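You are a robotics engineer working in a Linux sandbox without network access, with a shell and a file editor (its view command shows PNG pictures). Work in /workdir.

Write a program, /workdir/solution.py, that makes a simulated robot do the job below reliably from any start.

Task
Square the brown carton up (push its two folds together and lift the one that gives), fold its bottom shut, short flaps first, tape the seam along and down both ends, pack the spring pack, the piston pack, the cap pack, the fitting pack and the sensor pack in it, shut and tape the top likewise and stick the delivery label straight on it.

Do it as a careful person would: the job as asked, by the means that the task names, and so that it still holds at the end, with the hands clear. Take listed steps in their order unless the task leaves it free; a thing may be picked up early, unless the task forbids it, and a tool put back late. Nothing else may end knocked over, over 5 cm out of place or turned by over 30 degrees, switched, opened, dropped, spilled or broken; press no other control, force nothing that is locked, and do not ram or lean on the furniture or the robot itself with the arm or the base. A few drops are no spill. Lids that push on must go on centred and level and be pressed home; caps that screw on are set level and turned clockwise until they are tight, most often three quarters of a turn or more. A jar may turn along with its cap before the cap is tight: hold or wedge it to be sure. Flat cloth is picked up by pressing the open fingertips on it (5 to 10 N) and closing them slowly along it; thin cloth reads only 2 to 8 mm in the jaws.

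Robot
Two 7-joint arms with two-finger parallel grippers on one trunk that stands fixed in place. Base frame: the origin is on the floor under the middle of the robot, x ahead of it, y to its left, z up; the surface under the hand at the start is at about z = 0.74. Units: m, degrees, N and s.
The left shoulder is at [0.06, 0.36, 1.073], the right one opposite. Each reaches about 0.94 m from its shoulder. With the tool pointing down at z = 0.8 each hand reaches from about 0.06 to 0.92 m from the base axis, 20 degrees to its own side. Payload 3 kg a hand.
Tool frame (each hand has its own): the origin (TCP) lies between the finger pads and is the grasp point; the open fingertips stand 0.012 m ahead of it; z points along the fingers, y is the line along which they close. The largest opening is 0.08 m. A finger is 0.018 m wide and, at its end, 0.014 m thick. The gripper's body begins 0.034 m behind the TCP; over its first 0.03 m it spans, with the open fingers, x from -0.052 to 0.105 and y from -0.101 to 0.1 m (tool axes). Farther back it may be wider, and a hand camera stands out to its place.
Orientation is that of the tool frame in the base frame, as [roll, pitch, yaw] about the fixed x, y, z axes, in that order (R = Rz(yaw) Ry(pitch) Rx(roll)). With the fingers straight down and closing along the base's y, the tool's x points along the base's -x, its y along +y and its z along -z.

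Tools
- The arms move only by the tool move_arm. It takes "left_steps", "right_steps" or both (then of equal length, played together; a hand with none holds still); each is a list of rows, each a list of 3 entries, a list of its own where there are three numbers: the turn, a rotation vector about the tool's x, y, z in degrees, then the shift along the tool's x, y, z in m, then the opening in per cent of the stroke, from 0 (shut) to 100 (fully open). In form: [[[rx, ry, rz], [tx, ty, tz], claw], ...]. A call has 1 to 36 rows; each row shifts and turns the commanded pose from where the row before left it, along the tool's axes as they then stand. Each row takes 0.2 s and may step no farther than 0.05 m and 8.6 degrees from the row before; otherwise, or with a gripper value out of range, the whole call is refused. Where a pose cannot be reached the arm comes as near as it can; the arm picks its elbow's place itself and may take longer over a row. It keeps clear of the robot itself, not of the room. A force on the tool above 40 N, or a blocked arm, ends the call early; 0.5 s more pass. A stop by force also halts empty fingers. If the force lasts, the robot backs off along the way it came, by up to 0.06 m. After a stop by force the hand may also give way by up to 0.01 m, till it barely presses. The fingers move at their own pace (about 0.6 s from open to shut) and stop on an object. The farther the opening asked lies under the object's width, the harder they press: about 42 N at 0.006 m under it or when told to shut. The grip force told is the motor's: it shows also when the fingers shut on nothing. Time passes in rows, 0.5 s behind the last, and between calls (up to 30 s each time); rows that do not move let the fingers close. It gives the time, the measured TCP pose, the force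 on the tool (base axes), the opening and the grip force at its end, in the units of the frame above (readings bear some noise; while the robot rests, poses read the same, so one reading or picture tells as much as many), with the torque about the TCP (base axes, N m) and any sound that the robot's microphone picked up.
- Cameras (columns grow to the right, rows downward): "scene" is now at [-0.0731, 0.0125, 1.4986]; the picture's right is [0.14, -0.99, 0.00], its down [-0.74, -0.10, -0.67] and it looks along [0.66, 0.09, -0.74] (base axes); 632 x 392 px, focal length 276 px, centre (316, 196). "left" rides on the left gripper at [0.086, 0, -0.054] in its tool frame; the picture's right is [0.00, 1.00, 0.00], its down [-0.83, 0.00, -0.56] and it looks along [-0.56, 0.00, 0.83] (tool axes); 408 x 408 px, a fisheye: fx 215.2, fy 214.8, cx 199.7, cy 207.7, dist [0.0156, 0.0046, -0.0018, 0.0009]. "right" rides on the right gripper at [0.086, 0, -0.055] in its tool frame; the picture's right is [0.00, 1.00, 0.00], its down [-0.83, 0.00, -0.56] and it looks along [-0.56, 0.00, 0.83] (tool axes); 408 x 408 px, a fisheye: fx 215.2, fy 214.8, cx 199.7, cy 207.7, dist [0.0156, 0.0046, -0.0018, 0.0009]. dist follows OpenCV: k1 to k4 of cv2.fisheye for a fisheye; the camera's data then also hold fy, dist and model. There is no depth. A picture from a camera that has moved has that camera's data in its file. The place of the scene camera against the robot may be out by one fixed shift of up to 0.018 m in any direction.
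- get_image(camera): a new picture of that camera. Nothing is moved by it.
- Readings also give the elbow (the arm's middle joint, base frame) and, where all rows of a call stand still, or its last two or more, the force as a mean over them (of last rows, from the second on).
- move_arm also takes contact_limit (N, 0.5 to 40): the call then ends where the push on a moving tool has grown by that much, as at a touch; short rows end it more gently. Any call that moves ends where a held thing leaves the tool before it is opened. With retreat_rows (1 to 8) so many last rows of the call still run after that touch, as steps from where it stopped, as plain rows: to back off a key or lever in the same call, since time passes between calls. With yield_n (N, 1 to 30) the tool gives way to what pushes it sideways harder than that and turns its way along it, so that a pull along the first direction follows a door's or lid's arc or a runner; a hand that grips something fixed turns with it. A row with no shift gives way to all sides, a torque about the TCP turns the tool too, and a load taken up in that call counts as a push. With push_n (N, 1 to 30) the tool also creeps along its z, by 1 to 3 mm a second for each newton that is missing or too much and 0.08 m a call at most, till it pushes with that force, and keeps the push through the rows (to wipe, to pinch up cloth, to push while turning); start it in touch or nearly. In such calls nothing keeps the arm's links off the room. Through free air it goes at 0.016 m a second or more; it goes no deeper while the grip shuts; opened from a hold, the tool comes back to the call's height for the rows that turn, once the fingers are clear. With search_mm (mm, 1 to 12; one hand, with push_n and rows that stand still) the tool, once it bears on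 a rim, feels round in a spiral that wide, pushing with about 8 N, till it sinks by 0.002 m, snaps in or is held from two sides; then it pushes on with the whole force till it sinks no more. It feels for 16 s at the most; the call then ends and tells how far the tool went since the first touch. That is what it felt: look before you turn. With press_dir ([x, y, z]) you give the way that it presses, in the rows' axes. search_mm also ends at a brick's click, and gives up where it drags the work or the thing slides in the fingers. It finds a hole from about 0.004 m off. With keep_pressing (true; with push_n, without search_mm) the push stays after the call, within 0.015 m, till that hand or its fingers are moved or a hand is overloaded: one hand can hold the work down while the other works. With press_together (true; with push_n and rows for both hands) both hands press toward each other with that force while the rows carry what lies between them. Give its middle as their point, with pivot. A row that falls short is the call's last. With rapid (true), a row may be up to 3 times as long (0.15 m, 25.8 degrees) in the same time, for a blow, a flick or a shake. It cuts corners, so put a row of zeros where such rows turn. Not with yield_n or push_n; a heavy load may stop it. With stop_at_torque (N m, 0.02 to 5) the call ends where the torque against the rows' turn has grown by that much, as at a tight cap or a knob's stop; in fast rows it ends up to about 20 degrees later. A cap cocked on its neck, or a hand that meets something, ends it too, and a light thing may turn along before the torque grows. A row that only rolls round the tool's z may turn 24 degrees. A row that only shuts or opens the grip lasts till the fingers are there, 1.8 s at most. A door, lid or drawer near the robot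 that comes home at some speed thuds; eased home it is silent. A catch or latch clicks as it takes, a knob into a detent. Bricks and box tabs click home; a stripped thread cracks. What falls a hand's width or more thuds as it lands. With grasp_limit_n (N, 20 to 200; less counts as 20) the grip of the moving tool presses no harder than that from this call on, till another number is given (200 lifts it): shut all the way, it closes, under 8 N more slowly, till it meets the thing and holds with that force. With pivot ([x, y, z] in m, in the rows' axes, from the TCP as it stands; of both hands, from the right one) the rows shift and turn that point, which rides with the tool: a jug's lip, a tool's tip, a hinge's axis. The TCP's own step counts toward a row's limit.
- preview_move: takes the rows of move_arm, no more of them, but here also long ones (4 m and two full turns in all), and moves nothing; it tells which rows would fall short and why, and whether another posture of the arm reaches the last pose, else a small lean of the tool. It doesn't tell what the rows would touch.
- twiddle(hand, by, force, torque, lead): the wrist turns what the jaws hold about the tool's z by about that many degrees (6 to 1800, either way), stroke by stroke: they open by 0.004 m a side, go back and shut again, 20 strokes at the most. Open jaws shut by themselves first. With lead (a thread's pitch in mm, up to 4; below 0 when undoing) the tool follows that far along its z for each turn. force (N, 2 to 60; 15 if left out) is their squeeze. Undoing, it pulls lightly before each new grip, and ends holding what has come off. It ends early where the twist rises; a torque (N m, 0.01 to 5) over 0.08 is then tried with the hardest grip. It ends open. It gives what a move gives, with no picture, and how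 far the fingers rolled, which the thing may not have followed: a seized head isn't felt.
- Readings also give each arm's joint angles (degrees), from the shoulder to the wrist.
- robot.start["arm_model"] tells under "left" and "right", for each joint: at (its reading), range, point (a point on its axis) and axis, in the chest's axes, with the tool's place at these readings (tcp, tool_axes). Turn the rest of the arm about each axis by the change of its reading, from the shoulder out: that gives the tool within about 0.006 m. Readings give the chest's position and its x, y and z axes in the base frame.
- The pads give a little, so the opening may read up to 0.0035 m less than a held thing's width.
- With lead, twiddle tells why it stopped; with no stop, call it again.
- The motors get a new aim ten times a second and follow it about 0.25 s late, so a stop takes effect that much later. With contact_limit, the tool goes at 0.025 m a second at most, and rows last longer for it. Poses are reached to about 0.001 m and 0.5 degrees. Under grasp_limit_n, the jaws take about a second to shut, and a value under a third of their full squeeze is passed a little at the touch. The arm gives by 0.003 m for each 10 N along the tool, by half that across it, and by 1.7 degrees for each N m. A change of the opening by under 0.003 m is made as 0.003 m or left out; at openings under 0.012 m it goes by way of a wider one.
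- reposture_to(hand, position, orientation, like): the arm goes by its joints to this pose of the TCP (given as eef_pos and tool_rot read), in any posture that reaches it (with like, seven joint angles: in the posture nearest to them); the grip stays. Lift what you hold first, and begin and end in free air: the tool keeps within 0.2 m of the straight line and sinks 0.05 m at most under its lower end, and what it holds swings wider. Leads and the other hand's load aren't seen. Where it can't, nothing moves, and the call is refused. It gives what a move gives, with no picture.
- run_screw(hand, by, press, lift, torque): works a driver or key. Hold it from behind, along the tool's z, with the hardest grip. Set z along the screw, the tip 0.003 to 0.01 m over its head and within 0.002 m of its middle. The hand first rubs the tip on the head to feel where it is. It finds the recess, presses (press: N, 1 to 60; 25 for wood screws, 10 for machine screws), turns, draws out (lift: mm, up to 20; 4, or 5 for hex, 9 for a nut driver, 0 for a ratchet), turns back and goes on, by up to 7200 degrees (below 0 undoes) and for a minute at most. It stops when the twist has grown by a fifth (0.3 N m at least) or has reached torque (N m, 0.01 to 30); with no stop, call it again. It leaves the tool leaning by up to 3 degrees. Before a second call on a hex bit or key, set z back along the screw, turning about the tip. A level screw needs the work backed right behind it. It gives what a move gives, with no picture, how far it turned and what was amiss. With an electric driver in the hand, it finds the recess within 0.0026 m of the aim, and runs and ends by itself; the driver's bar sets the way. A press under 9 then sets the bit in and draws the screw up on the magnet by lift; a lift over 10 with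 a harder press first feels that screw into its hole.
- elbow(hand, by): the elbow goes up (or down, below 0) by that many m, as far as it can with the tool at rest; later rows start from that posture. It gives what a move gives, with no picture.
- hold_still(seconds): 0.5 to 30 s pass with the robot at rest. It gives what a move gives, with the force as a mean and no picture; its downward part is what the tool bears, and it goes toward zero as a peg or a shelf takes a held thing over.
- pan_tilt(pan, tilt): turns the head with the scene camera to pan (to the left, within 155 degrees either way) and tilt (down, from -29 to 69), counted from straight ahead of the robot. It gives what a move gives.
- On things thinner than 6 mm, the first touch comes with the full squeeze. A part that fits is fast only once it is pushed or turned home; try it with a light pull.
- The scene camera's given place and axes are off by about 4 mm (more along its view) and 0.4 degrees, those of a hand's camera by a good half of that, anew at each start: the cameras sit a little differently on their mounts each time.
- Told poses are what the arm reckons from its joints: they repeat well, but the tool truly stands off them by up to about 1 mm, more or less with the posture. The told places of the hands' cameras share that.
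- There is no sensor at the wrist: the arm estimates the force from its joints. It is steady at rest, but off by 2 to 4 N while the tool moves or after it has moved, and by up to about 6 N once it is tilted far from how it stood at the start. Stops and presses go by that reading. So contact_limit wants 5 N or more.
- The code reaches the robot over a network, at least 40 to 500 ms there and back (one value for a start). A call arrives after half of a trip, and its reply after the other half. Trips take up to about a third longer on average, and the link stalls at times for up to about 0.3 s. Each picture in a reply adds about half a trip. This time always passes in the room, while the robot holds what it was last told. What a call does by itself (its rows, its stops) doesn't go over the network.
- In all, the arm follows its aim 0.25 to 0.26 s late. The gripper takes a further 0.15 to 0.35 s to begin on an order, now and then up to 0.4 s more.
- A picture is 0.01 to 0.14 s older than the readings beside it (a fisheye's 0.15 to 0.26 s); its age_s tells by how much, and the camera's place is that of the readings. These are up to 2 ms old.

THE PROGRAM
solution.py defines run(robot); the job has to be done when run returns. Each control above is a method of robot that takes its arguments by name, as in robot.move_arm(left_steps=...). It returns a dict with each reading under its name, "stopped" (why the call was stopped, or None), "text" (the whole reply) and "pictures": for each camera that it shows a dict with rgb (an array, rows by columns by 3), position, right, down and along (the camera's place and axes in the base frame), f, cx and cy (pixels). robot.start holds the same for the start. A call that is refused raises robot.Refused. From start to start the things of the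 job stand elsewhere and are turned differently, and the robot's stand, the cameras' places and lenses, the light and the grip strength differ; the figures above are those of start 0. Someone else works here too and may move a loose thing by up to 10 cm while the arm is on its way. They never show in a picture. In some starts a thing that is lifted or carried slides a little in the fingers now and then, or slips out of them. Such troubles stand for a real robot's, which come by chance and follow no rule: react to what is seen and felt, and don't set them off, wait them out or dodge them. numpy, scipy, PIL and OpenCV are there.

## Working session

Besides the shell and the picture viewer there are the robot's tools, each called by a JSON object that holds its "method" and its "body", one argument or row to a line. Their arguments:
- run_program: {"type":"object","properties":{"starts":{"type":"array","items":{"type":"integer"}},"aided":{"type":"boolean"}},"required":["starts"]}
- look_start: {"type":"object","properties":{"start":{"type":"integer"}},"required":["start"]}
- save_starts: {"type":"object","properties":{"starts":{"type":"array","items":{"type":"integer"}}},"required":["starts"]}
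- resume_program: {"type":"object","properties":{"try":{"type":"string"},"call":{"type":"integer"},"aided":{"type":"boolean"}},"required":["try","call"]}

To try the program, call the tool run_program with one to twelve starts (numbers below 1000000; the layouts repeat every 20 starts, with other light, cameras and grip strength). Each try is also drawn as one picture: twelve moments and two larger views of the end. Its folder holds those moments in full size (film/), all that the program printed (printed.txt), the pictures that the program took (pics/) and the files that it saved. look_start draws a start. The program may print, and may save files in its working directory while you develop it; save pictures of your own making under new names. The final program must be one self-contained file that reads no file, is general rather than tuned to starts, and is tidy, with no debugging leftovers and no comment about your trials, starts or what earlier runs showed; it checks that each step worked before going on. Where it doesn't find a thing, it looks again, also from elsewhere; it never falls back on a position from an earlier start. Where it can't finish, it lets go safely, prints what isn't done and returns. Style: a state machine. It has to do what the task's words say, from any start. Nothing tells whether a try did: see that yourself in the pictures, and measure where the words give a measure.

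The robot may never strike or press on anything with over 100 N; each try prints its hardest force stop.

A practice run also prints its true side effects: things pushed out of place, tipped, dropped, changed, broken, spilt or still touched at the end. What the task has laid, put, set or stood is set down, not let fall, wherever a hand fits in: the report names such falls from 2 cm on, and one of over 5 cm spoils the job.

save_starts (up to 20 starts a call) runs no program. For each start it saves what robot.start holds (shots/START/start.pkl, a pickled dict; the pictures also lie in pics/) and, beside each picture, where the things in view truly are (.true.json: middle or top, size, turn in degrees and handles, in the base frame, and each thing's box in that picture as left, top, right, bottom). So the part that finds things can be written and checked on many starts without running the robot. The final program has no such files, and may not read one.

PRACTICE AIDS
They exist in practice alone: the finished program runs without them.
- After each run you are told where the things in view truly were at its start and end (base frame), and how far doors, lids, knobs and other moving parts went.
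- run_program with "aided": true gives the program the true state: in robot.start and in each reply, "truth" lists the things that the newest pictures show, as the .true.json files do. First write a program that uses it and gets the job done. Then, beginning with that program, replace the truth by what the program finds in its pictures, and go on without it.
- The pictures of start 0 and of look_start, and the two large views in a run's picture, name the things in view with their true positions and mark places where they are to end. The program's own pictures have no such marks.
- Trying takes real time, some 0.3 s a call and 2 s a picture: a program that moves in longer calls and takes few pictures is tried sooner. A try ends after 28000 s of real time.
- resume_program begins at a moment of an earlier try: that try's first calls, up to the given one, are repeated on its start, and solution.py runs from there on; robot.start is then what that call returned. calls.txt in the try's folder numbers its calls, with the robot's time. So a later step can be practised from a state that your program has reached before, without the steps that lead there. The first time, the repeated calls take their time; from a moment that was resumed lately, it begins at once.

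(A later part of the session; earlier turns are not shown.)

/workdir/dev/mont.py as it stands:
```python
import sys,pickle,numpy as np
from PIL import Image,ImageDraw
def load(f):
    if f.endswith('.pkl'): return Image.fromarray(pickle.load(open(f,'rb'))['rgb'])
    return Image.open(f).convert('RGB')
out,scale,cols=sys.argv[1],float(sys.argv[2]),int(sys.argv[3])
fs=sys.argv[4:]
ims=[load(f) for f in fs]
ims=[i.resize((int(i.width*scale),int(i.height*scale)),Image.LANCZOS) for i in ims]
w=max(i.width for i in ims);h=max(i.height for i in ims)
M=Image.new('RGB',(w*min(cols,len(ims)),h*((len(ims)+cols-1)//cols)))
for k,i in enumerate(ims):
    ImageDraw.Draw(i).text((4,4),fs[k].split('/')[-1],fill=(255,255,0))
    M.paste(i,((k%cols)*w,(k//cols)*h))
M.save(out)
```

{"method": "run_program", "body": {
  "starts": [62,42,54,60,64,69,76,88],
  "aided": true
}}

```text
start 62: the program ran to its end; ended at 59 s after 27 calls; force stops 0; side effects: sp label is still touched; picture: runs/079_start62/film.png
truly, at the start (base frame, m): brown carton middle [0.615, -0.161, 0.742], turned -86.0 degrees; spring pack middle [0.501, -0.001, 0.756], turned -85.0 degrees; brown carton inside top [0.571, -0.163, 0.823], turned -86.0 degrees; piston pack middle [0.496, 0.17, 0.755], turned 104.0 degrees; cap pack middle [0.633, 0.18, 0.761], turned -95.0 degrees; fitting pack middle [0.62, 0.019, 0.755], turned 17.0 degrees; sensor pack middle [0.813, 0.016, 0.758], turned -169.0 degrees; delivery label middle [0.729, 0.196, 0.815], turned -90.0 degrees; brown carton back bottom flap middle [0.534, -0.326, 0.751], turned to 0.0 degrees (shut 90.0, open 0.0); brown carton back wall middle [0.625, -0.32, 0.751], turned to 178.0 degrees (shut 90.0, open 0.0);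 brown carton front bottom flap middle [0.524, -0.166, 0.742], turned to 0.0 degrees (shut 90.0, open 0.0); brown carton left bottom flap middle [0.525, -0.126, 0.748], turned to 0.0 degrees (shut 90.0, open 0.0); brown carton left wall middle [0.613, -0.12, 0.748], turned to 2.0 degrees (shut 90.0, open 0.0); brown carton back top flap middle [0.717, -0.314, 0.751], turned to 0.0 degrees (shut 90.0, open 0.0); label feeder middle [0.755, 0.196, 0.777], turned -90.0 degrees; brown carton front top flap middle [0.706, -0.155, 0.742], turned to 0.0 degrees (shut 90.0, open 0.0)
truly, at the end (base frame, m): brown carton middle [0.615, -0.161, 0.742], turned -86.0 degrees; spring pack middle [0.501, -0.001, 0.756], turned -85.0 degrees; piston pack middle [0.496, 0.17, 0.755], turned 104.0 degrees; cap pack middle [0.633, 0.18, 0.761], turned -95.0 degrees; fitting pack middle [0.62, 0.019, 0.755], turned 17.0 degrees; sensor pack middle [0.813, 0.016, 0.758], turned -169.0 degrees; delivery label middle [0.596, -0.228, 0.929], turned -91.0 degrees; brown carton front bottom flap middle [0.524, -0.166, 0.742], turned to 0.0 degrees (shut 90.0, open 0.0); brown carton left wall middle [0.613, -0.12, 0.748], turned to 2.0 degrees (shut 90.0, open 0.0); brown carton left bottom flap middle [0.525, -0.126, 0.748], turned to 0.0 degrees (shut 90.0, open 0.0); brown carton back wall middle [0.625, -0.32, 0.751], turned to 178.0 degrees (shut 90.0, open 0.0); brown carton back bottom flap middle [0.534, -0.326, 0.751], turned to 0.0 degrees (shut 90.0, open 0.0); brown carton front top flap middle [0.706, -0.155, 0.742], turned to 0.0 degrees (shut 90.0, open 0.0); brown carton left top flap middle [0.7, -0.115, 0.748], turned to 0.0 degrees (shut 90.0, open 0.0); brown carton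 back top flap middle [0.717, -0.314, 0.751], turned to 0.0 degrees (shut 90.0, open 0.0); red tape gun middle [0.644, -0.528, 0.769], turned 5.0 degrees
truly, parts that move: brown carton back bottom flap turns from 90 (shut) to 0 (open) degrees: 0 at the start, 0 to 0 on the way, 0 at the end; brown carton back wall turns from 90 (shut) to 0 (open) degrees: 178 at the start, 178 to 178 on the way, 178 at the end; brown carton front bottom flap turns from 90 (shut) to 0 (open) degrees: 0 at the start, 0 to 0 on the way, 0 at the end; brown carton left bottom flap turns from 90 (shut) to 0 (open) degrees: 0 at the start, 0 to 0 on the way, 0 at the end; brown carton left wall turns from 90 (shut) to 0 (open) degrees: 2 at the start, 2 to 2 on the way, 2 at the end; brown carton back top flap turns from 90 (shut) to 0 (open) degrees: 0 at the start, 0 to 0 on the way, 0 at the end; brown carton front top flap turns from 90 (shut) to 0 (open) degrees: 0 at the start, 0 to 0 on the way, 0 at the end; brown carton left top flap turns from 90 (shut) to 0 (open) degrees: 0 at the start, 0 to 0 on the way, 0 at the end
[27] halted
[27] real 197 s

start 42: the program ran to its end; ended at 61 s after 27 calls; force stops 0; side effects: sp label is still touched; picture: runs/079_start42/film.png
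truly, at the start (base frame, m): brown carton middle [0.615, -0.161, 0.742], turned -86.0 degrees; spring pack middle [0.501, -0.001, 0.756], turned -85.0 degrees; brown carton inside top [0.571, -0.163, 0.823], turned -86.0 degrees; piston pack middle [0.496, 0.17, 0.755], turned 104.0 degrees; cap pack middle [0.633, 0.18, 0.761], turned -95.0 degrees; fitting pack middle [0.62, 0.019, 0.755], turned 17.0 degrees; sensor pack middle [0.813, 0.016, 0.758], turned -169.0 degrees; delivery label middle [0.729, 0.196, 0.815], turned -90.0 degrees; label feeder middle [0.755, 0.196, 0.777], turned -90.0 degrees; brown carton back bottom flap middle [0.534, -0.326, 0.751], turned to 0.0 degrees (shut 90.0, open 0.0); brown carton front bottom flap middle [0.524, -0.166, 0.742], turned to 0.0 degrees (shut 90.0, open 0.0); brown carton left bottom flap middle [0.525, -0.126, 0.748], turned to 0.0 degrees (shut 90.0, open 0.0); brown carton back wall middle [0.625, -0.32, 0.751], turned to 178.0 degrees (shut 90.0, open 0.0); brown carton left wall middle [0.613, -0.12, 0.748], turned to 2.0 degrees (shut 90.0, open 0.0); brown carton back top flap middle [0.717, -0.314, 0.751], turned to 0.0 degrees (shut 90.0, open 0.0); brown carton front top flap middle [0.706, -0.155, 0.742], turned to 0.0 degrees (shut 90.0, open 0.0)
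truly, at the end (base frame, m): brown carton middle [0.615, -0.161, 0.742], turned -86.0 degrees; spring pack middle [0.501, -0.001, 0.756], turned -85.0 degrees; piston pack middle [0.496, 0.17, 0.755], turned 104.0 degrees; cap pack middle [0.633, 0.18, 0.761], turned -95.0 degrees; fitting pack middle [0.62, 0.019, 0.755], turned 17.0 degrees; sensor pack middle [0.813, 0.016, 0.758], turned -169.0 degrees; delivery label middle [0.599, -0.228, 0.924], turned -90.0 degrees; brown carton front bottom flap middle [0.524, -0.166, 0.742], turned to 0.0 degrees (shut 90.0, open 0.0); brown carton left wall middle [0.613, -0.12, 0.748], turned to 2.0 degrees (shut 90.0, open 0.0); brown carton left bottom flap middle [0.525, -0.126, 0.748], turned to 0.0 degrees (shut 90.0, open 0.0); brown carton back wall middle [0.625, -0.32, 0.751], turned to 178.0 degrees (shut 90.0, open 0.0); brown carton back bottom flap middle [0.534, -0.326, 0.751], turned to 0.0 degrees (shut 90.0, open 0.0); brown carton front top flap middle [0.706, -0.155, 0.742], turned to 0.0 degrees (shut 90.0, open 0.0); brown carton left top flap middle [0.7, -0.115, 0.748], turned to 0.0 degrees (shut 90.0, open 0.0); brown carton back top flap middle [0.717, -0.314, 0.751], turned to 0.0 degrees (shut 90.0, open 0.0); red tape gun middle [0.644, -0.528, 0.769], turned 5.0 degrees
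truly, parts that move: brown carton back bottom flap turns from 90 (shut) to 0 (open) degrees: 0 at the start, 0 to 0 on the way, 0 at the end; brown carton front bottom flap turns from 90 (shut) to 0 (open) degrees: 0 at the start, 0 to 0 on the way, 0 at the end; brown carton left bottom flap turns from 90 (shut) to 0 (open) degrees: 0 at the start, 0 to 0 on the way, 0 at the end; brown carton back wall turns from 90 (shut) to 0 (open) degrees: 178 at the start, 178 to 178 on the way, 178 at the end; brown carton left wall turns from 90 (shut) to 0 (open) degrees: 2 at the start, 2 to 2 on the way, 2 at the end; brown carton back top flap turns from 90 (shut) to 0 (open) degrees: 0 at the start, 0 to 0 on the way, 0 at the end; brown carton front top flap turns from 90 (shut) to 0 (open) degrees: 0 at the start, 0 to 0 on the way, 0 at the end; brown carton left top flap turns from 90 (shut) to 0 (open) degrees: 0 at the start, 0 to 0 on the way, 0 at the end
[27] halted
[27] real 219 s

start 54: the program ran to its end; ended at 64 s after 26 calls; force stops 0; side effects: sp label is still touched; picture: runs/079_start54/film.png
truly, at the start (base frame, m): brown carton middle [0.581, -0.228, 0.742], turned -94.0 degrees; spring pack middle [0.476, -0.021, 0.756], turned 32.0 degrees; brown carton inside top [0.537, -0.225, 0.823], turned -94.0 degrees; piston pack middle [0.487, 0.242, 0.755], turned -56.0 degrees; cap pack middle [0.542, 0.122, 0.761], turned -102.0 degrees; fitting pack middle [0.46, 0.095, 0.755], turned 150.0 degrees; sensor pack middle [0.643, -0.012, 0.758], turned 119.0 degrees; delivery label middle [0.672, 0.116, 0.815], turned -66.0 degrees; brown carton back wall middle [0.571, -0.388, 0.751], turned to 178.0 degrees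 (shut 90.0, open 0.0); brown carton back bottom flap middle [0.48, -0.382, 0.751], turned to 0.0 degrees (shut 90.0, open 0.0); brown carton back top flap middle [0.662, -0.394, 0.751], turned to 0.0 degrees (shut 90.0, open 0.0); brown carton front bottom flap middle [0.49, -0.222, 0.742], turned to 0.0 degrees (shut 90.0, open 0.0); label feeder middle [0.696, 0.127, 0.777], turned -66.0 degrees; brown carton left wall middle [0.584, -0.188, 0.748], turned to 2.0 degrees (shut 90.0, open 0.0); brown carton left bottom flap middle [0.497, -0.182, 0.748], turned to 0.0 degrees (shut 90.0, open 0.0); brown carton front top flap middle [0.672, -0.234, 0.742], turned to 0.0 degrees (shut 90.0, open 0.0)
truly, at the end (base frame, m): brown carton middle [0.581, -0.228, 0.742], turned -94.0 degrees; spring pack middle [0.476, -0.021, 0.756], turned 32.0 degrees; brown carton inside top [0.537, -0.225, 0.823], turned -94.0 degrees; piston pack middle [0.487, 0.242, 0.755], turned -56.0 degrees; cap pack middle [0.542, 0.122, 0.761], turned -102.0 degrees; fitting pack middle [0.46, 0.095, 0.755], turned 150.0 degrees; sensor pack middle [0.643, -0.012, 0.758], turned 119.0 degrees; delivery label middle [0.567, -0.286, 0.93], turned -90.0 degrees; brown carton left wall middle [0.584, -0.188, 0.748], turned to 2.0 degrees (shut 90.0, open 0.0); brown carton front bottom flap middle [0.49, -0.222, 0.742], turned to 0.0 degrees (shut 90.0, open 0.0); brown carton left bottom flap middle [0.497, -0.182, 0.748], turned to 0.0 degrees (shut 90.0, open 0.0); brown carton back wall middle [0.571, -0.388, 0.751], turned to 178.0 degrees (shut 90.0, open 0.0); brown carton back bottom flap middle [0.48, -0.382, 0.751], turned to 0.0 degrees (shut 90.0, open 0.0); brown carton front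 top flap middle [0.672, -0.234, 0.742], turned to 0.0 degrees (shut 90.0, open 0.0); brown carton left top flap middle [0.671, -0.194, 0.748], turned to 0.0 degrees (shut 90.0, open 0.0); brown carton back top flap middle [0.662, -0.394, 0.751], turned to 0.0 degrees (shut 90.0, open 0.0)
truly, parts that move: brown carton back wall turns from 90 (shut) to 0 (open) degrees: 178 at the start, 178 to 178 on the way, 178 at the end; brown carton back bottom flap turns from 90 (shut) to 0 (open) degrees: 0 at the start, 0 to 0 on the way, 0 at the end; brown carton back top flap turns from 90 (shut) to 0 (open) degrees: 0 at the start, 0 to 0 on the way, 0 at the end; brown carton front bottom flap turns from 90 (shut) to 0 (open) degrees: 0 at the start, 0 to 0 on the way, 0 at the end; brown carton left wall turns from 90 (shut) to 0 (open) degrees: 2 at the start, 2 to 2 on the way, 2 at the end; brown carton left bottom flap turns from 90 (shut) to 0 (open) degrees: 0 at the start, 0 to 0 on the way, 0 at the end; brown carton front top flap turns from 90 (shut) to 0 (open) degrees: 0 at the start, 0 to 0 on the way, 0 at the end; brown carton left top flap turns from 90 (shut) to 0 (open) degrees: 0 at the start, 0 to 0 on the way, 0 at the end
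[26] halted
[26] real 226 s

start 60: the program ran to its end; ended at 69 s after 27 calls; force stops 0; side effects: sp label is still touched; picture: runs/079_start60/film.png
truly, at the start (base frame, m): brown carton middle [0.575, -0.09, 0.742], turned -90.0 degrees; spring pack middle [0.46, 0.203, 0.756], turned -167.0 degrees; brown carton inside top [0.53, -0.09, 0.823], turned -90.0 degrees; piston pack middle [0.478, 0.272, 0.755], turned -2.0 degrees; cap pack middle [0.558, 0.215, 0.761], turned -88.0 degrees; fitting pack middle [0.587, 0.091, 0.755], turned -94.0 degrees; sensor pack middle [0.688, 0.087, 0.758], turned -177.0 degrees; delivery label middle [0.665, 0.215, 0.815], turned -90.0 degrees; label feeder middle [0.691, 0.215, 0.777], turned -90.0 degrees; brown carton back top flap middle [0.666, -0.25, 0.751], turned to 0.0 degrees (shut 90.0, open 0.0); brown carton back wall middle [0.575, -0.25, 0.751], turned to 178.0 degrees (shut 90.0, open 0.0); brown carton front top flap middle [0.666, -0.09, 0.742], turned to 0.0 degrees (shut 90.0, open 0.0); brown carton left top flap middle [0.662, -0.05, 0.748], turned to 0.0 degrees (shut 90.0, open 0.0); carton leaflet middle [0.909, -0.17, 0.873], turned -90.0 degrees; brown carton left wall middle [0.575, -0.05, 0.748], turned to 2.0 degrees (shut 90.0, open 0.0); brown carton back bottom flap middle [0.484, -0.25, 0.751], turned to 0.0 degrees (shut 90.0, open 0.0)
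truly, at the end (base frame, m): brown carton middle [0.575, -0.09, 0.742], turned -90.0 degrees; spring pack middle [0.46, 0.203, 0.756], turned -167.0 degrees; brown carton inside top [0.53, -0.09, 0.823], turned -90.0 degrees; piston pack middle [0.478, 0.272, 0.755], turned -2.0 degrees; cap pack middle [0.558, 0.215, 0.761], turned -88.0 degrees; fitting pack middle [0.587, 0.091, 0.755], turned -94.0 degrees; sensor pack middle [0.688, 0.087, 0.758], turned -177.0 degrees; delivery label middle [0.598, -0.201, 0.93], turned -90.0 degrees; brown carton back wall middle [0.575, -0.25, 0.751], turned to 178.0 degrees (shut 90.0, open 0.0); brown carton back top flap middle [0.666, -0.25, 0.751], turned to 0.0 degrees (shut 90.0, open 0.0); brown carton back bottom flap middle [0.484, -0.25, 0.751], turned to 0.0 degrees (shut 90.0, open 0.0); brown carton front top flap middle [0.666, -0.09, 0.742], turned to 0.0 degrees (shut 90.0, open 0.0); brown carton left wall middle [0.575, -0.05, 0.748], turned to 2.0 degrees (shut 90.0, open 0.0); brown carton front bottom flap middle [0.484, -0.09, 0.742], turned to 0.0 degrees (shut 90.0, open 0.0); brown carton left top flap middle [0.662, -0.05, 0.748], turned to 0.0 degrees (shut 90.0, open 0.0); brown carton left bottom flap middle [0.488, -0.05, 0.748], turned to 0.0 degrees (shut 90.0, open 0.0)
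truly, parts that move: brown carton back top flap turns from 90 (shut) to 0 (open) degrees: 0 at the start, 0 to 0 on the way, 0 at the end; brown carton back wall turns from 90 (shut) to 0 (open) degrees: 178 at the start, 178 to 178 on the way, 178 at the end; brown carton front top flap turns from 90 (shut) to 0 (open) degrees: 0 at the start, 0 to 0 on the way, 0 at the end; brown carton left top flap turns from 90 (shut) to 0 (open) degrees: 0 at the start, 0 to 0 on the way, 0 at the end; brown carton left wall turns from 90 (shut) to 0 (open) degrees: 2 at the start, 2 to 2 on the way, 2 at the end; brown carton back bottom flap turns from 90 (shut) to 0 (open) degrees: 0 at the start, 0 to 0 on the way, 0 at the end; brown carton left bottom flap turns from 90 (shut) to 0 (open) degrees: 0 at the start, 0 to 0 on the way, 0 at the end; brown carton front bottom flap turns from 90 (shut) to 0 (open) degrees: 0 at the start, 0 to 0 on the way, 0 at the end
[27] halted
[27] real 262 s

start 64: the program ran to its end; ended at 74 s after 27 calls; force stops 0; side effects: sp label is still touched; picture: runs/079_start64/film.png
truly, at the start (base frame, m): brown carton middle [0.626, -0.078, 0.742], turned -83.0 degrees; spring pack middle [0.544, 0.136, 0.756], turned -92.0 degrees; brown carton inside top [0.581, -0.084, 0.823], turned -83.0 degrees; piston pack middle [0.558, 0.247, 0.755], turned -7.0 degrees; cap pack middle [0.678, 0.334, 0.761], turned -5.0 degrees; fitting pack middle [0.667, 0.191, 0.755], turned 125.0 degrees; sensor pack middle [0.8, 0.081, 0.758], turned -12.0 degrees; delivery label middle [0.804, 0.301, 0.815], turned -105.0 degrees; brown carton back bottom flap middle [0.554, -0.248, 0.751], turned to 0.0 degrees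 (shut 90.0, open 0.0); brown carton back wall middle [0.645, -0.237, 0.751], turned to 178.0 degrees (shut 90.0, open 0.0); brown carton front bottom flap middle [0.535, -0.089, 0.742], turned to 0.0 degrees (shut 90.0, open 0.0); brown carton left bottom flap middle [0.534, -0.049, 0.748], turned to 0.0 degrees (shut 90.0, open 0.0); brown carton back top flap middle [0.736, -0.226, 0.751], turned to 0.0 degrees (shut 90.0, open 0.0); brown carton left wall middle [0.621, -0.039, 0.748], turned to 2.0 degrees (shut 90.0, open 0.0); brown carton front top flap middle [0.716, -0.067, 0.742], turned to 0.0 degrees (shut 90.0, open 0.0); brown carton left top flap middle [0.708, -0.028, 0.748], turned to 0.0 degrees (shut 90.0, open 0.0)
truly, at the end (base frame, m): brown carton middle [0.626, -0.078, 0.742], turned -83.0 degrees; spring pack middle [0.544, 0.136, 0.756], turned -92.0 degrees; piston pack middle [0.558, 0.247, 0.755], turned -7.0 degrees; cap pack middle [0.678, 0.334, 0.761], turned -5.0 degrees; fitting pack middle [0.667, 0.191, 0.755], turned 125.0 degrees; sensor pack middle [0.8, 0.081, 0.758], turned -12.0 degrees; delivery label middle [0.61, -0.204, 0.926], turned -90.0 degrees; brown carton back bottom flap middle [0.554, -0.248, 0.751], turned to 0.0 degrees (shut 90.0, open 0.0); brown carton back wall middle [0.645, -0.237, 0.751], turned to 178.0 degrees (shut 90.0, open 0.0); brown carton back top flap middle [0.736, -0.226, 0.751], turned to 0.0 degrees (shut 90.0, open 0.0); brown carton front bottom flap middle [0.535, -0.089, 0.742], turned to 0.0 degrees (shut 90.0, open 0.0); brown carton left bottom flap middle [0.534, -0.049, 0.748], turned to 0.0 degrees (shut 90.0, open 0.0); brown carton left wall middle [0.621, -0.039, 0.748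], turned to 2.0 degrees (shut 90.0, open 0.0); brown carton front top flap middle [0.716, -0.067, 0.742], turned to 0.0 degrees (shut 90.0, open 0.0); brown carton left top flap middle [0.708, -0.028, 0.748], turned to 0.0 degrees (shut 90.0, open 0.0); red tape gun middle [0.694, -0.428, 0.769], turned 5.0 degrees
truly, parts that move: brown carton back bottom flap turns from 90 (shut) to 0 (open) degrees: 0 at the start, 0 to 0 on the way, 0 at the end; brown carton back wall turns from 90 (shut) to 0 (open) degrees: 178 at the start, 178 to 178 on the way, 178 at the end; brown carton front bottom flap turns from 90 (shut) to 0 (open) degrees: 0 at the start, 0 to 0 on the way, 0 at the end; brown carton left bottom flap turns from 90 (shut) to 0 (open) degrees: 0 at the start, 0 to 0 on the way, 0 at the end; brown carton back top flap turns from 90 (shut) to 0 (open) degrees: 0 at the start, 0 to 0 on the way, 0 at the end; brown carton left wall turns from 90 (shut) to 0 (open) degrees: 2 at the start, 2 to 2 on the way, 2 at the end; brown carton front top flap turns from 90 (shut) to 0 (open) degrees: 0 at the start, 0 to 0 on the way, 0 at the end; brown carton left top flap turns from 90 (shut) to 0 (open) degrees: 0 at the start, 0 to 0 on the way, 0 at the end
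[27] halted
[27] real 265 s

start 69: the program ran to its end; ended at 62 s after 26 calls; force stops 0; side effects: sp label is still touched; picture: runs/079_start69/film.png
truly, at the start (base frame, m): brown carton middle [0.712, -0.165, 0.742], turned -96.0 degrees; spring pack middle [0.546, 0.051, 0.756], turned -63.0 degrees; brown carton inside top [0.667, -0.16, 0.823], turned -96.0 degrees; piston pack middle [0.572, 0.272, 0.755], turned -100.0 degrees; cap pack middle [0.656, 0.199, 0.761], turned -68.0 degrees; fitting pack middle [0.551, 0.148, 0.755], turned 10.0 degrees; sensor pack middle [0.72, 0.018, 0.758], turned 82.0 degrees; delivery label middle [0.865, 0.069, 0.815], turned -83.0 degrees; brown carton back bottom flap middle [0.606, -0.315, 0.751], turned to 0.0 degrees (shut 90.0, open 0.0); brown carton back wall middle [0.696, -0.324, 0.751], turned to 178.0 degrees (shut 90.0, open 0.0); brown carton front bottom flap middle [0.621, -0.156, 0.742], turned to 0.0 degrees (shut 90.0, open 0.0); brown carton left bottom flap middle [0.629, -0.116, 0.748], turned to 0.0 degrees (shut 90.0, open 0.0); brown carton left wall middle [0.716, -0.125, 0.748], turned to 2.0 degrees (shut 90.0, open 0.0); brown carton back top flap middle [0.787, -0.333, 0.751], turned to 0.0 degrees (shut 90.0, open 0.0); brown carton front top flap middle [0.803, -0.173, 0.742], turned to 0.0 degrees (shut 90.0, open 0.0); brown carton left top flap middle [0.803, -0.133, 0.748], turned to 0.0 degrees (shut 90.0, open 0.0)
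truly, at the end (base frame, m): brown carton middle [0.712, -0.165, 0.742], turned -96.0 degrees; spring pack middle [0.546, 0.051, 0.756], turned -63.0 degrees; brown carton inside top [0.667, -0.16, 0.823], turned -96.0 degrees; piston pack middle [0.572, 0.272, 0.755], turned -100.0 degrees; cap pack middle [0.656, 0.199, 0.761], turned -68.0 degrees; fitting pack middle [0.551, 0.148, 0.755], turned 10.0 degrees; sensor pack middle [0.72, 0.018, 0.758], turned 82.0 degrees; delivery label middle [0.619, -0.228, 0.926], turned -90.0 degrees; brown carton front bottom flap middle [0.621, -0.156, 0.742], turned to 0.0 degrees (shut 90.0, open 0.0); brown carton back bottom flap middle [0.606, -0.315, 0.751], turned to 0.0 degrees (shut 90.0, open 0.0); brown carton left bottom flap middle [0.629, -0.116, 0.748], turned to 0.0 degrees (shut 90.0, open 0.0); brown carton back wall middle [0.696, -0.324, 0.751], turned to 178.0 degrees (shut 90.0, open 0.0); brown carton left wall middle [0.716, -0.125, 0.748], turned to 2.0 degrees (shut 90.0, open 0.0); brown carton front top flap middle [0.803, -0.173, 0.742], turned to 0.0 degrees (shut 90.0, open 0.0); brown carton back top flap middle [0.787, -0.333, 0.751], turned to 0.0 degrees (shut 90.0, open 0.0); brown carton left top flap middle [0.803, -0.133, 0.748], turned to 0.0 degrees (shut 90.0, open 0.0)
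truly, parts that move: brown carton back bottom flap turns from 90 (shut) to 0 (open) degrees: 0 at the start, 0 to 0 on the way, 0 at the end; brown carton back wall turns from 90 (shut) to 0 (open) degrees: 178 at the start, 178 to 178 on the way, 178 at the end; brown carton front bottom flap turns from 90 (shut) to 0 (open) degrees: 0 at the start, 0 to 0 on the way, 0 at the end; brown carton left bottom flap turns from 90 (shut) to 0 (open) degrees: 0 at the start, 0 to 0 on the way, 0 at the end; brown carton left wall turns from 90 (shut) to 0 (open) degrees: 2 at the start, 2 to 2 on the way, 2 at the end; brown carton back top flap turns from 90 (shut) to 0 (open) degrees: 0 at the start, 0 to 0 on the way, 0 at the end; brown carton front top flap turns from 90 (shut) to 0 (open) degrees: 0 at the start, 0 to 0 on the way, 0 at the end; brown carton left top flap turns from 90 (shut) to 0 (open) degrees: 0 at the start, 0 to 0 on the way, 0 at the end
[26] halted
[26] real 216 s

start 76: the program ran to its end; ended at 63 s after 26 calls; force stops 0; side effects: sp label is still touched; picture: runs/079_start76/film.png
truly, at the start (base frame, m): brown carton middle [0.623, -0.199, 0.742], turned -82.0 degrees; spring pack middle [0.589, 0.025, 0.756], turned 2.0 degrees; brown carton inside top [0.579, -0.205, 0.823], turned -82.0 degrees; piston pack middle [0.708, 0.142, 0.755], turned 37.0 degrees; cap pack middle [0.619, 0.263, 0.761], turned -165.0 degrees; fitting pack middle [0.836, -0.116, 0.755], turned -116.0 degrees; sensor pack middle [0.724, 0.033, 0.758], turned -91.0 degrees; delivery label middle [0.82, 0.114, 0.815], turned -78.0 degrees; brown carton back bottom flap middle [0.555, -0.37, 0.751], turned to 0.0 degrees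 (shut 90.0, open 0.0); brown carton front bottom flap middle [0.533, -0.212, 0.742], turned to 0.0 degrees (shut 90.0, open 0.0); brown carton left bottom flap middle [0.531, -0.172, 0.748], turned to 0.0 degrees (shut 90.0, open 0.0); brown carton back wall middle [0.646, -0.358, 0.751], turned to 178.0 degrees (shut 90.0, open 0.0); brown carton left wall middle [0.618, -0.159, 0.748], turned to 2.0 degrees (shut 90.0, open 0.0); brown carton back top flap middle [0.736, -0.345, 0.751], turned to 0.0 degrees (shut 90.0, open 0.0); brown carton front top flap middle [0.714, -0.186, 0.742], turned to 0.0 degrees (shut 90.0, open 0.0); brown carton left top flap middle [0.704, -0.147, 0.748], turned to 0.0 degrees (shut 90.0, open 0.0)
truly, at the end (base frame, m): brown carton middle [0.623, -0.199, 0.742], turned -82.0 degrees; spring pack middle [0.589, 0.025, 0.756], turned 2.0 degrees; piston pack middle [0.708, 0.142, 0.755], turned 37.0 degrees; cap pack middle [0.619, 0.263, 0.761], turned -165.0 degrees; fitting pack middle [0.836, -0.116, 0.755], turned -116.0 degrees; sensor pack middle [0.724, 0.033, 0.758], turned -91.0 degrees; delivery label middle [0.61, -0.226, 0.928], turned -90.0 degrees; brown carton left wall middle [0.618, -0.159, 0.748], turned to 2.0 degrees (shut 90.0, open 0.0); brown carton left bottom flap middle [0.531, -0.172, 0.748], turned to 0.0 degrees (shut 90.0, open 0.0); brown carton front bottom flap middle [0.533, -0.212, 0.742], turned to 0.0 degrees (shut 90.0, open 0.0); brown carton left top flap middle [0.704, -0.147, 0.748], turned to 0.0 degrees (shut 90.0, open 0.0); brown carton front top flap middle [0.714, -0.186, 0.742], turned to 0.0 degrees (shut 90.0, open 0.0); brown carton back wall middle [0.646, -0.358, 0.751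], turned to 178.0 degrees (shut 90.0, open 0.0); brown carton back bottom flap middle [0.555, -0.37, 0.751], turned to 0.0 degrees (shut 90.0, open 0.0); brown carton back top flap middle [0.736, -0.345, 0.751], turned to 0.0 degrees (shut 90.0, open 0.0); red tape gun middle [0.694, -0.578, 0.769], turned 5.0 degrees
truly, parts that move: brown carton back bottom flap turns from 90 (shut) to 0 (open) degrees: 0 at the start, 0 to 0 on the way, 0 at the end; brown carton front bottom flap turns from 90 (shut) to 0 (open) degrees: 0 at the start, 0 to 0 on the way, 0 at the end; brown carton left bottom flap turns from 90 (shut) to 0 (open) degrees: 0 at the start, 0 to 0 on the way, 0 at the end; brown carton back wall turns from 90 (shut) to 0 (open) degrees: 178 at the start, 178 to 178 on the way, 178 at the end; brown carton left wall turns from 90 (shut) to 0 (open) degrees: 2 at the start, 2 to 2 on the way, 2 at the end; brown carton back top flap turns from 90 (shut) to 0 (open) degrees: 0 at the start, 0 to 0 on the way, 0 at the end; brown carton front top flap turns from 90 (shut) to 0 (open) degrees: 0 at the start, 0 to 0 on the way, 0 at the end; brown carton left top flap turns from 90 (shut) to 0 (open) degrees: 0 at the start, 0 to 0 on the way, 0 at the end
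[26] halted
[26] real 205 s

start 88: the program ran to its end; ended at 64 s after 26 calls; force stops 0; side effects: sp label is still touched; picture: runs/079_start88/film.png
truly, at the start (base frame, m): brown carton middle [0.774, -0.212, 0.742], turned -89.0 degrees; spring pack middle [0.567, 0.096, 0.756], turned -109.0 degrees; brown carton inside top [0.729, -0.213, 0.823], turned -89.0 degrees; piston pack middle [0.612, 0.221, 0.755], turned 73.0 degrees; cap pack middle [0.66, 0.062, 0.761], turned 75.0 degrees; fitting pack middle [0.658, -0.043, 0.755], turned -154.0 degrees; sensor pack middle [0.579, -0.147, 0.758], turned 139.0 degrees; delivery label middle [0.77, 0.056, 0.815], turned -74.0 degrees; brown carton back bottom flap middle [0.685, -0.373, 0.751], turned to 0.0 degrees (shut 90.0, open 0.0); brown carton front bottom flap middle [0.683, -0.214, 0.742], turned to 0.0 degrees (shut 90.0, open 0.0); brown carton left bottom flap middle [0.686, -0.173, 0.748], turned to 0.0 degrees (shut 90.0, open 0.0); label feeder middle [0.795, 0.064, 0.777], turned -74.0 degrees; brown carton back wall middle [0.776, -0.372, 0.751], turned to 178.0 degrees (shut 90.0, open 0.0); brown carton left wall middle [0.773, -0.172, 0.748], turned to 2.0 degrees (shut 90.0, open 0.0); red tape gun middle [0.694, -0.578, 0.769], turned 5.0 degrees; brown carton back top flap middle [0.868, -0.371, 0.751], turned to 0.0 degrees (shut 90.0, open 0.0)
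truly, at the end (base frame, m): brown carton middle [0.774, -0.212, 0.742], turned -89.0 degrees; spring pack middle [0.567, 0.096, 0.756], turned -109.0 degrees; brown carton inside top [0.729, -0.213, 0.823], turned -89.0 degrees; piston pack middle [0.612, 0.221, 0.755], turned 73.0 degrees; cap pack middle [0.66, 0.062, 0.761], turned 75.0 degrees; fitting pack middle [0.658, -0.043, 0.755], turned -154.0 degrees; sensor pack middle [0.579, -0.147, 0.758], turned 139.0 degrees; delivery label middle [0.622, -0.202, 0.909], turned -89.0 degrees; brown carton left bottom flap middle [0.686, -0.173, 0.748], turned to 0.0 degrees (shut 90.0, open 0.0); brown carton front bottom flap middle [0.683, -0.214, 0.742], turned to 0.0 degrees (shut 90.0, open 0.0); brown carton back bottom flap middle [0.685, -0.373, 0.751], turned to 0.0 degrees (shut 90.0, open 0.0); brown carton left wall middle [0.773, -0.172, 0.748], turned to 2.0 degrees (shut 90.0, open 0.0); brown carton back wall middle [0.776, -0.372, 0.751], turned to 178.0 degrees (shut 90.0, open 0.0); brown carton left top flap middle [0.861, -0.171, 0.748], turned to 0.0 degrees (shut 90.0, open 0.0); brown carton front top flap middle [0.865, -0.211, 0.742], turned to 0.0 degrees (shut 90.0, open 0.0); brown carton back top flap middle [0.868, -0.371, 0.751], turned to 0.0 degrees (shut 90.0, open 0.0)
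truly, parts that move: brown carton back bottom flap turns from 90 (shut) to 0 (open) degrees: 0 at the start, 0 to 0 on the way, 0 at the end; brown carton front bottom flap turns from 90 (shut) to 0 (open) degrees: 0 at the start, 0 to 0 on the way, 0 at the end; brown carton left bottom flap turns from 90 (shut) to 0 (open) degrees: 0 at the start, 0 to 0 on the way, 0 at the end; brown carton back wall turns from 90 (shut) to 0 (open) degrees: 178 at the start, 178 to 178 on the way, 178 at the end; brown carton left wall turns from 90 (shut) to 0 (open) degrees: 2 at the start, 2 to 2 on the way, 2 at the end; brown carton back top flap turns from 90 (shut) to 0 (open) degrees: 0 at the start, 0 to 0 on the way, 0 at the end; brown carton left top flap turns from 90 (shut) to 0 (open) degrees: 0 at the start, 0 to 0 on the way, 0 at the end; brown carton front top flap turns from 90 (shut) to 0 (open) degrees: 0 at the start, 0 to 0 on the way, 0 at the end
[26] halted
[26] real 179 s
```

```bash
cd /workdir && for s in 62 42 54 60 64 69 76 88; do echo "== $s"; grep -E "ERR|HELD|take_label:|go>travel.* L|SEE label" runs/079_start$s/log.txt | sed -E 's/ C[_=][^ ]*//g; s/ (spring|piston|cap|fitting|sensor|label_feeder|red_tape_gun|carton_leaflet)=[^ ]*//g; s/^[0-9]+ [0-9]+s +//; s/_test>//' | tail -n 10 | grep -v "SEE\|take_label>go" | cut -c1-130; done; python3 dev/mont.py /tmp/m.jpg 0.8 3 runs/079_start62/f*held.jpg runs/079_start88/f*held.jpg runs/079_start64/f*held.jpg
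```

```text
== 62
ERR [0.001 0.012 0.   ]
take_label:2496 L(706,208,850)F(-0,3,2) delivery_label=(732,196,831)y-90t18
take_label:2496 L(690,207,837) o0.4/28N delivery_label=(731,196,831)y-90t4
take_label:2496 L(586,208,944) o0.4/29N delivery_label=(608,196,907)y-90t59
go>travel:2499 L(577,-216,968) o0.4/29N delivery_label=(597,-228,929)y-91t63
HELD [-0.0096 -0.0008  0.4272] [ 0.598  -0.2255  0.9273]
HELD [-0.0086 -0.0011 -0.11  ] [ 0.5978 -0.2249  0.9275]
HELD [-0.0087  0.0005  0.0718] [ 0.5988 -0.2249  0.9262]
== 42
ERR [0.001 0.012 0.   ]
take_label:2496 L(706,208,849) delivery_label=(735,196,830)y-90
take_label:2496 L(691,208,837) o0.4/27N 
take_label:2496 L(586,208,943) o0.4/27N delivery_label=(611,196,903)y-90t59
go>travel:2499 L(577,-216,966) o0.4/27N delivery_label=(599,-229,924)y-90t63
HELD [-0.0122  0.0005  0.8272] [ 0.5995 -0.2275  0.9238]
HELD [-0.0121  0.0012  0.8138] [ 0.5999 -0.2274  0.9233]
HELD [-0.0116  0.0006  0.3769] [ 0.5996 -0.2273  0.9238]
== 54
ERR [-0.003  0.012  0.   ]
take_label:2496 L(642,115,849) delivery_label=(675,117,829)y-66t17
take_label:2496 L(628,108,837) o0.4/21N delivery_label=(671,116,831)y-66t4
take_label:2496 L(533,66,944) o0.4/21N delivery_label=(558,65,907)y-66t59
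go>travel:2499 L(548,-276,968) o0.4/21N delivery_label=(567,-287,930)y-90t63
HELD [-0.0103 -0.0038  1.3039] [ 0.5674 -0.2849  0.9297]
HELD [-0.0096 -0.0035  0.8761] [ 0.5674 -0.2847  0.9294]
HELD [-0.0093 -0.0039  0.8142] [ 0.5673 -0.2843  0.9299]
== 60
ERR [ 0.001 -0.012  0.   ]
take_label:2496 L(642,199,851) delivery_label=(668,215,831)y-90t19
take_label:2496 L(627,200,837) o0.5/8N delivery_label=(668,214,832)y-91t5
take_label:2496 L(523,202,944) o0.5/9N delivery_label=(544,216,907)y-91t60
go>travel:2499 L(579,-216,968) o0.5/8N delivery_label=(598,-201,930)y-90t63
HELD [ 0.0186 -0.0051  0.1743] [ 0.5975 -0.1973  0.9306]
HELD [ 0.0187 -0.0062 -0.0081] [ 0.5969 -0.1973  0.9315]
HELD [ 0.02   -0.0038 -0.249 ] [ 0.5982 -0.1963  0.9295]
== 64
ERR [ 0.    -0.012  0.   ]
take_label:2496 L(779,295,849) delivery_label=(810,299,830)y-105
take_label:2496 L(764,299,836) o0.4/31N 
take_label:2496 L(663,327,944) o0.4/31N delivery_label=(690,331,904)y-106t59
go>travel:2499 L(588,-216,967) o0.4/31N delivery_label=(610,-205,926)y-90t63
HELD [ 0.0139 -0.0007  0.2929] [ 0.6092 -0.2012  0.9263]
HELD [ 0.0128 -0.001   0.7996] [ 0.6089 -0.2022  0.9265]
HELD [ 0.0163 -0.0004 -1.2677] [ 0.6092 -0.2003  0.926 ]
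== 69
ERR [0.001 0.012 0.   ]
take_label:2496 L(841,79,850) delivery_label=(871,70,830)y-83
take_label:2496 L(826,77,837) 
take_label:2496 L(722,65,944) o0.5/24N delivery_label=(748,55,904)y-83t59
go>travel:2499 L(597,-215,967) o0.5/24N delivery_label=(621,-228,926)y-90t61
HELD [-0.0105 -0.0043  1.1434] [ 0.6168 -0.2253  0.9294]
HELD [-0.0108 -0.003   0.9772] [ 0.6176 -0.2257  0.9282]
HELD [-0.0093 -0.0029  0.9097] [ 0.6174 -0.2244  0.9282]
== 76
ERR [0.001 0.012 0.   ]
take_label:2496 L(798,120,849)F(-1,1,4) delivery_label=(826,115,830)y-78t18
take_label:2496 L(784,117,837)F(2,0,4) delivery_label=(826,115,832)y-78t5
take_label:2496 L(682,95,945)F(2,4,3) delivery_label=(707,89,906)y-78t60
go>travel:2499 L(588,-215,968)F(-1,1,3) delivery_label=(609,-226,928)y-90t62
HELD [-0.0134 -0.0024  1.4723] [ 0.6089 -0.2277  0.9287]
HELD [-0.0134 -0.0021  1.2786] [ 0.6092 -0.2278  0.9285]
HELD [-0.0123 -0.0019  0.3068] [ 0.6092 -0.2275  0.9284]
== 88
ERR [-0.004 -0.012  0.   ]
take_label:2496 L(748,36,850) delivery_label=(784,60,826)y-73t9
take_label:2496 L(735,34,841)F(4,1,5) miss5/1 o2.0/32N delivery_label=(786,62,825)y-73
take_label:2496 L(634,3,944) o0.4/32N delivery_label=(665,27,889)y-73t59
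go>travel:2499 L(589,-216,967) o0.4/32N delivery_label=(622,-202,909)y-89t62
HELD [0.0127 0.0242 1.5616] [ 0.6246 -0.2015  0.9053]
HELD [0.0127 0.0229 1.7992] [ 0.6236 -0.2015  0.9064]
HELD [0.0127 0.0231 1.4533] [ 0.6237 -0.2019  0.9062]
```

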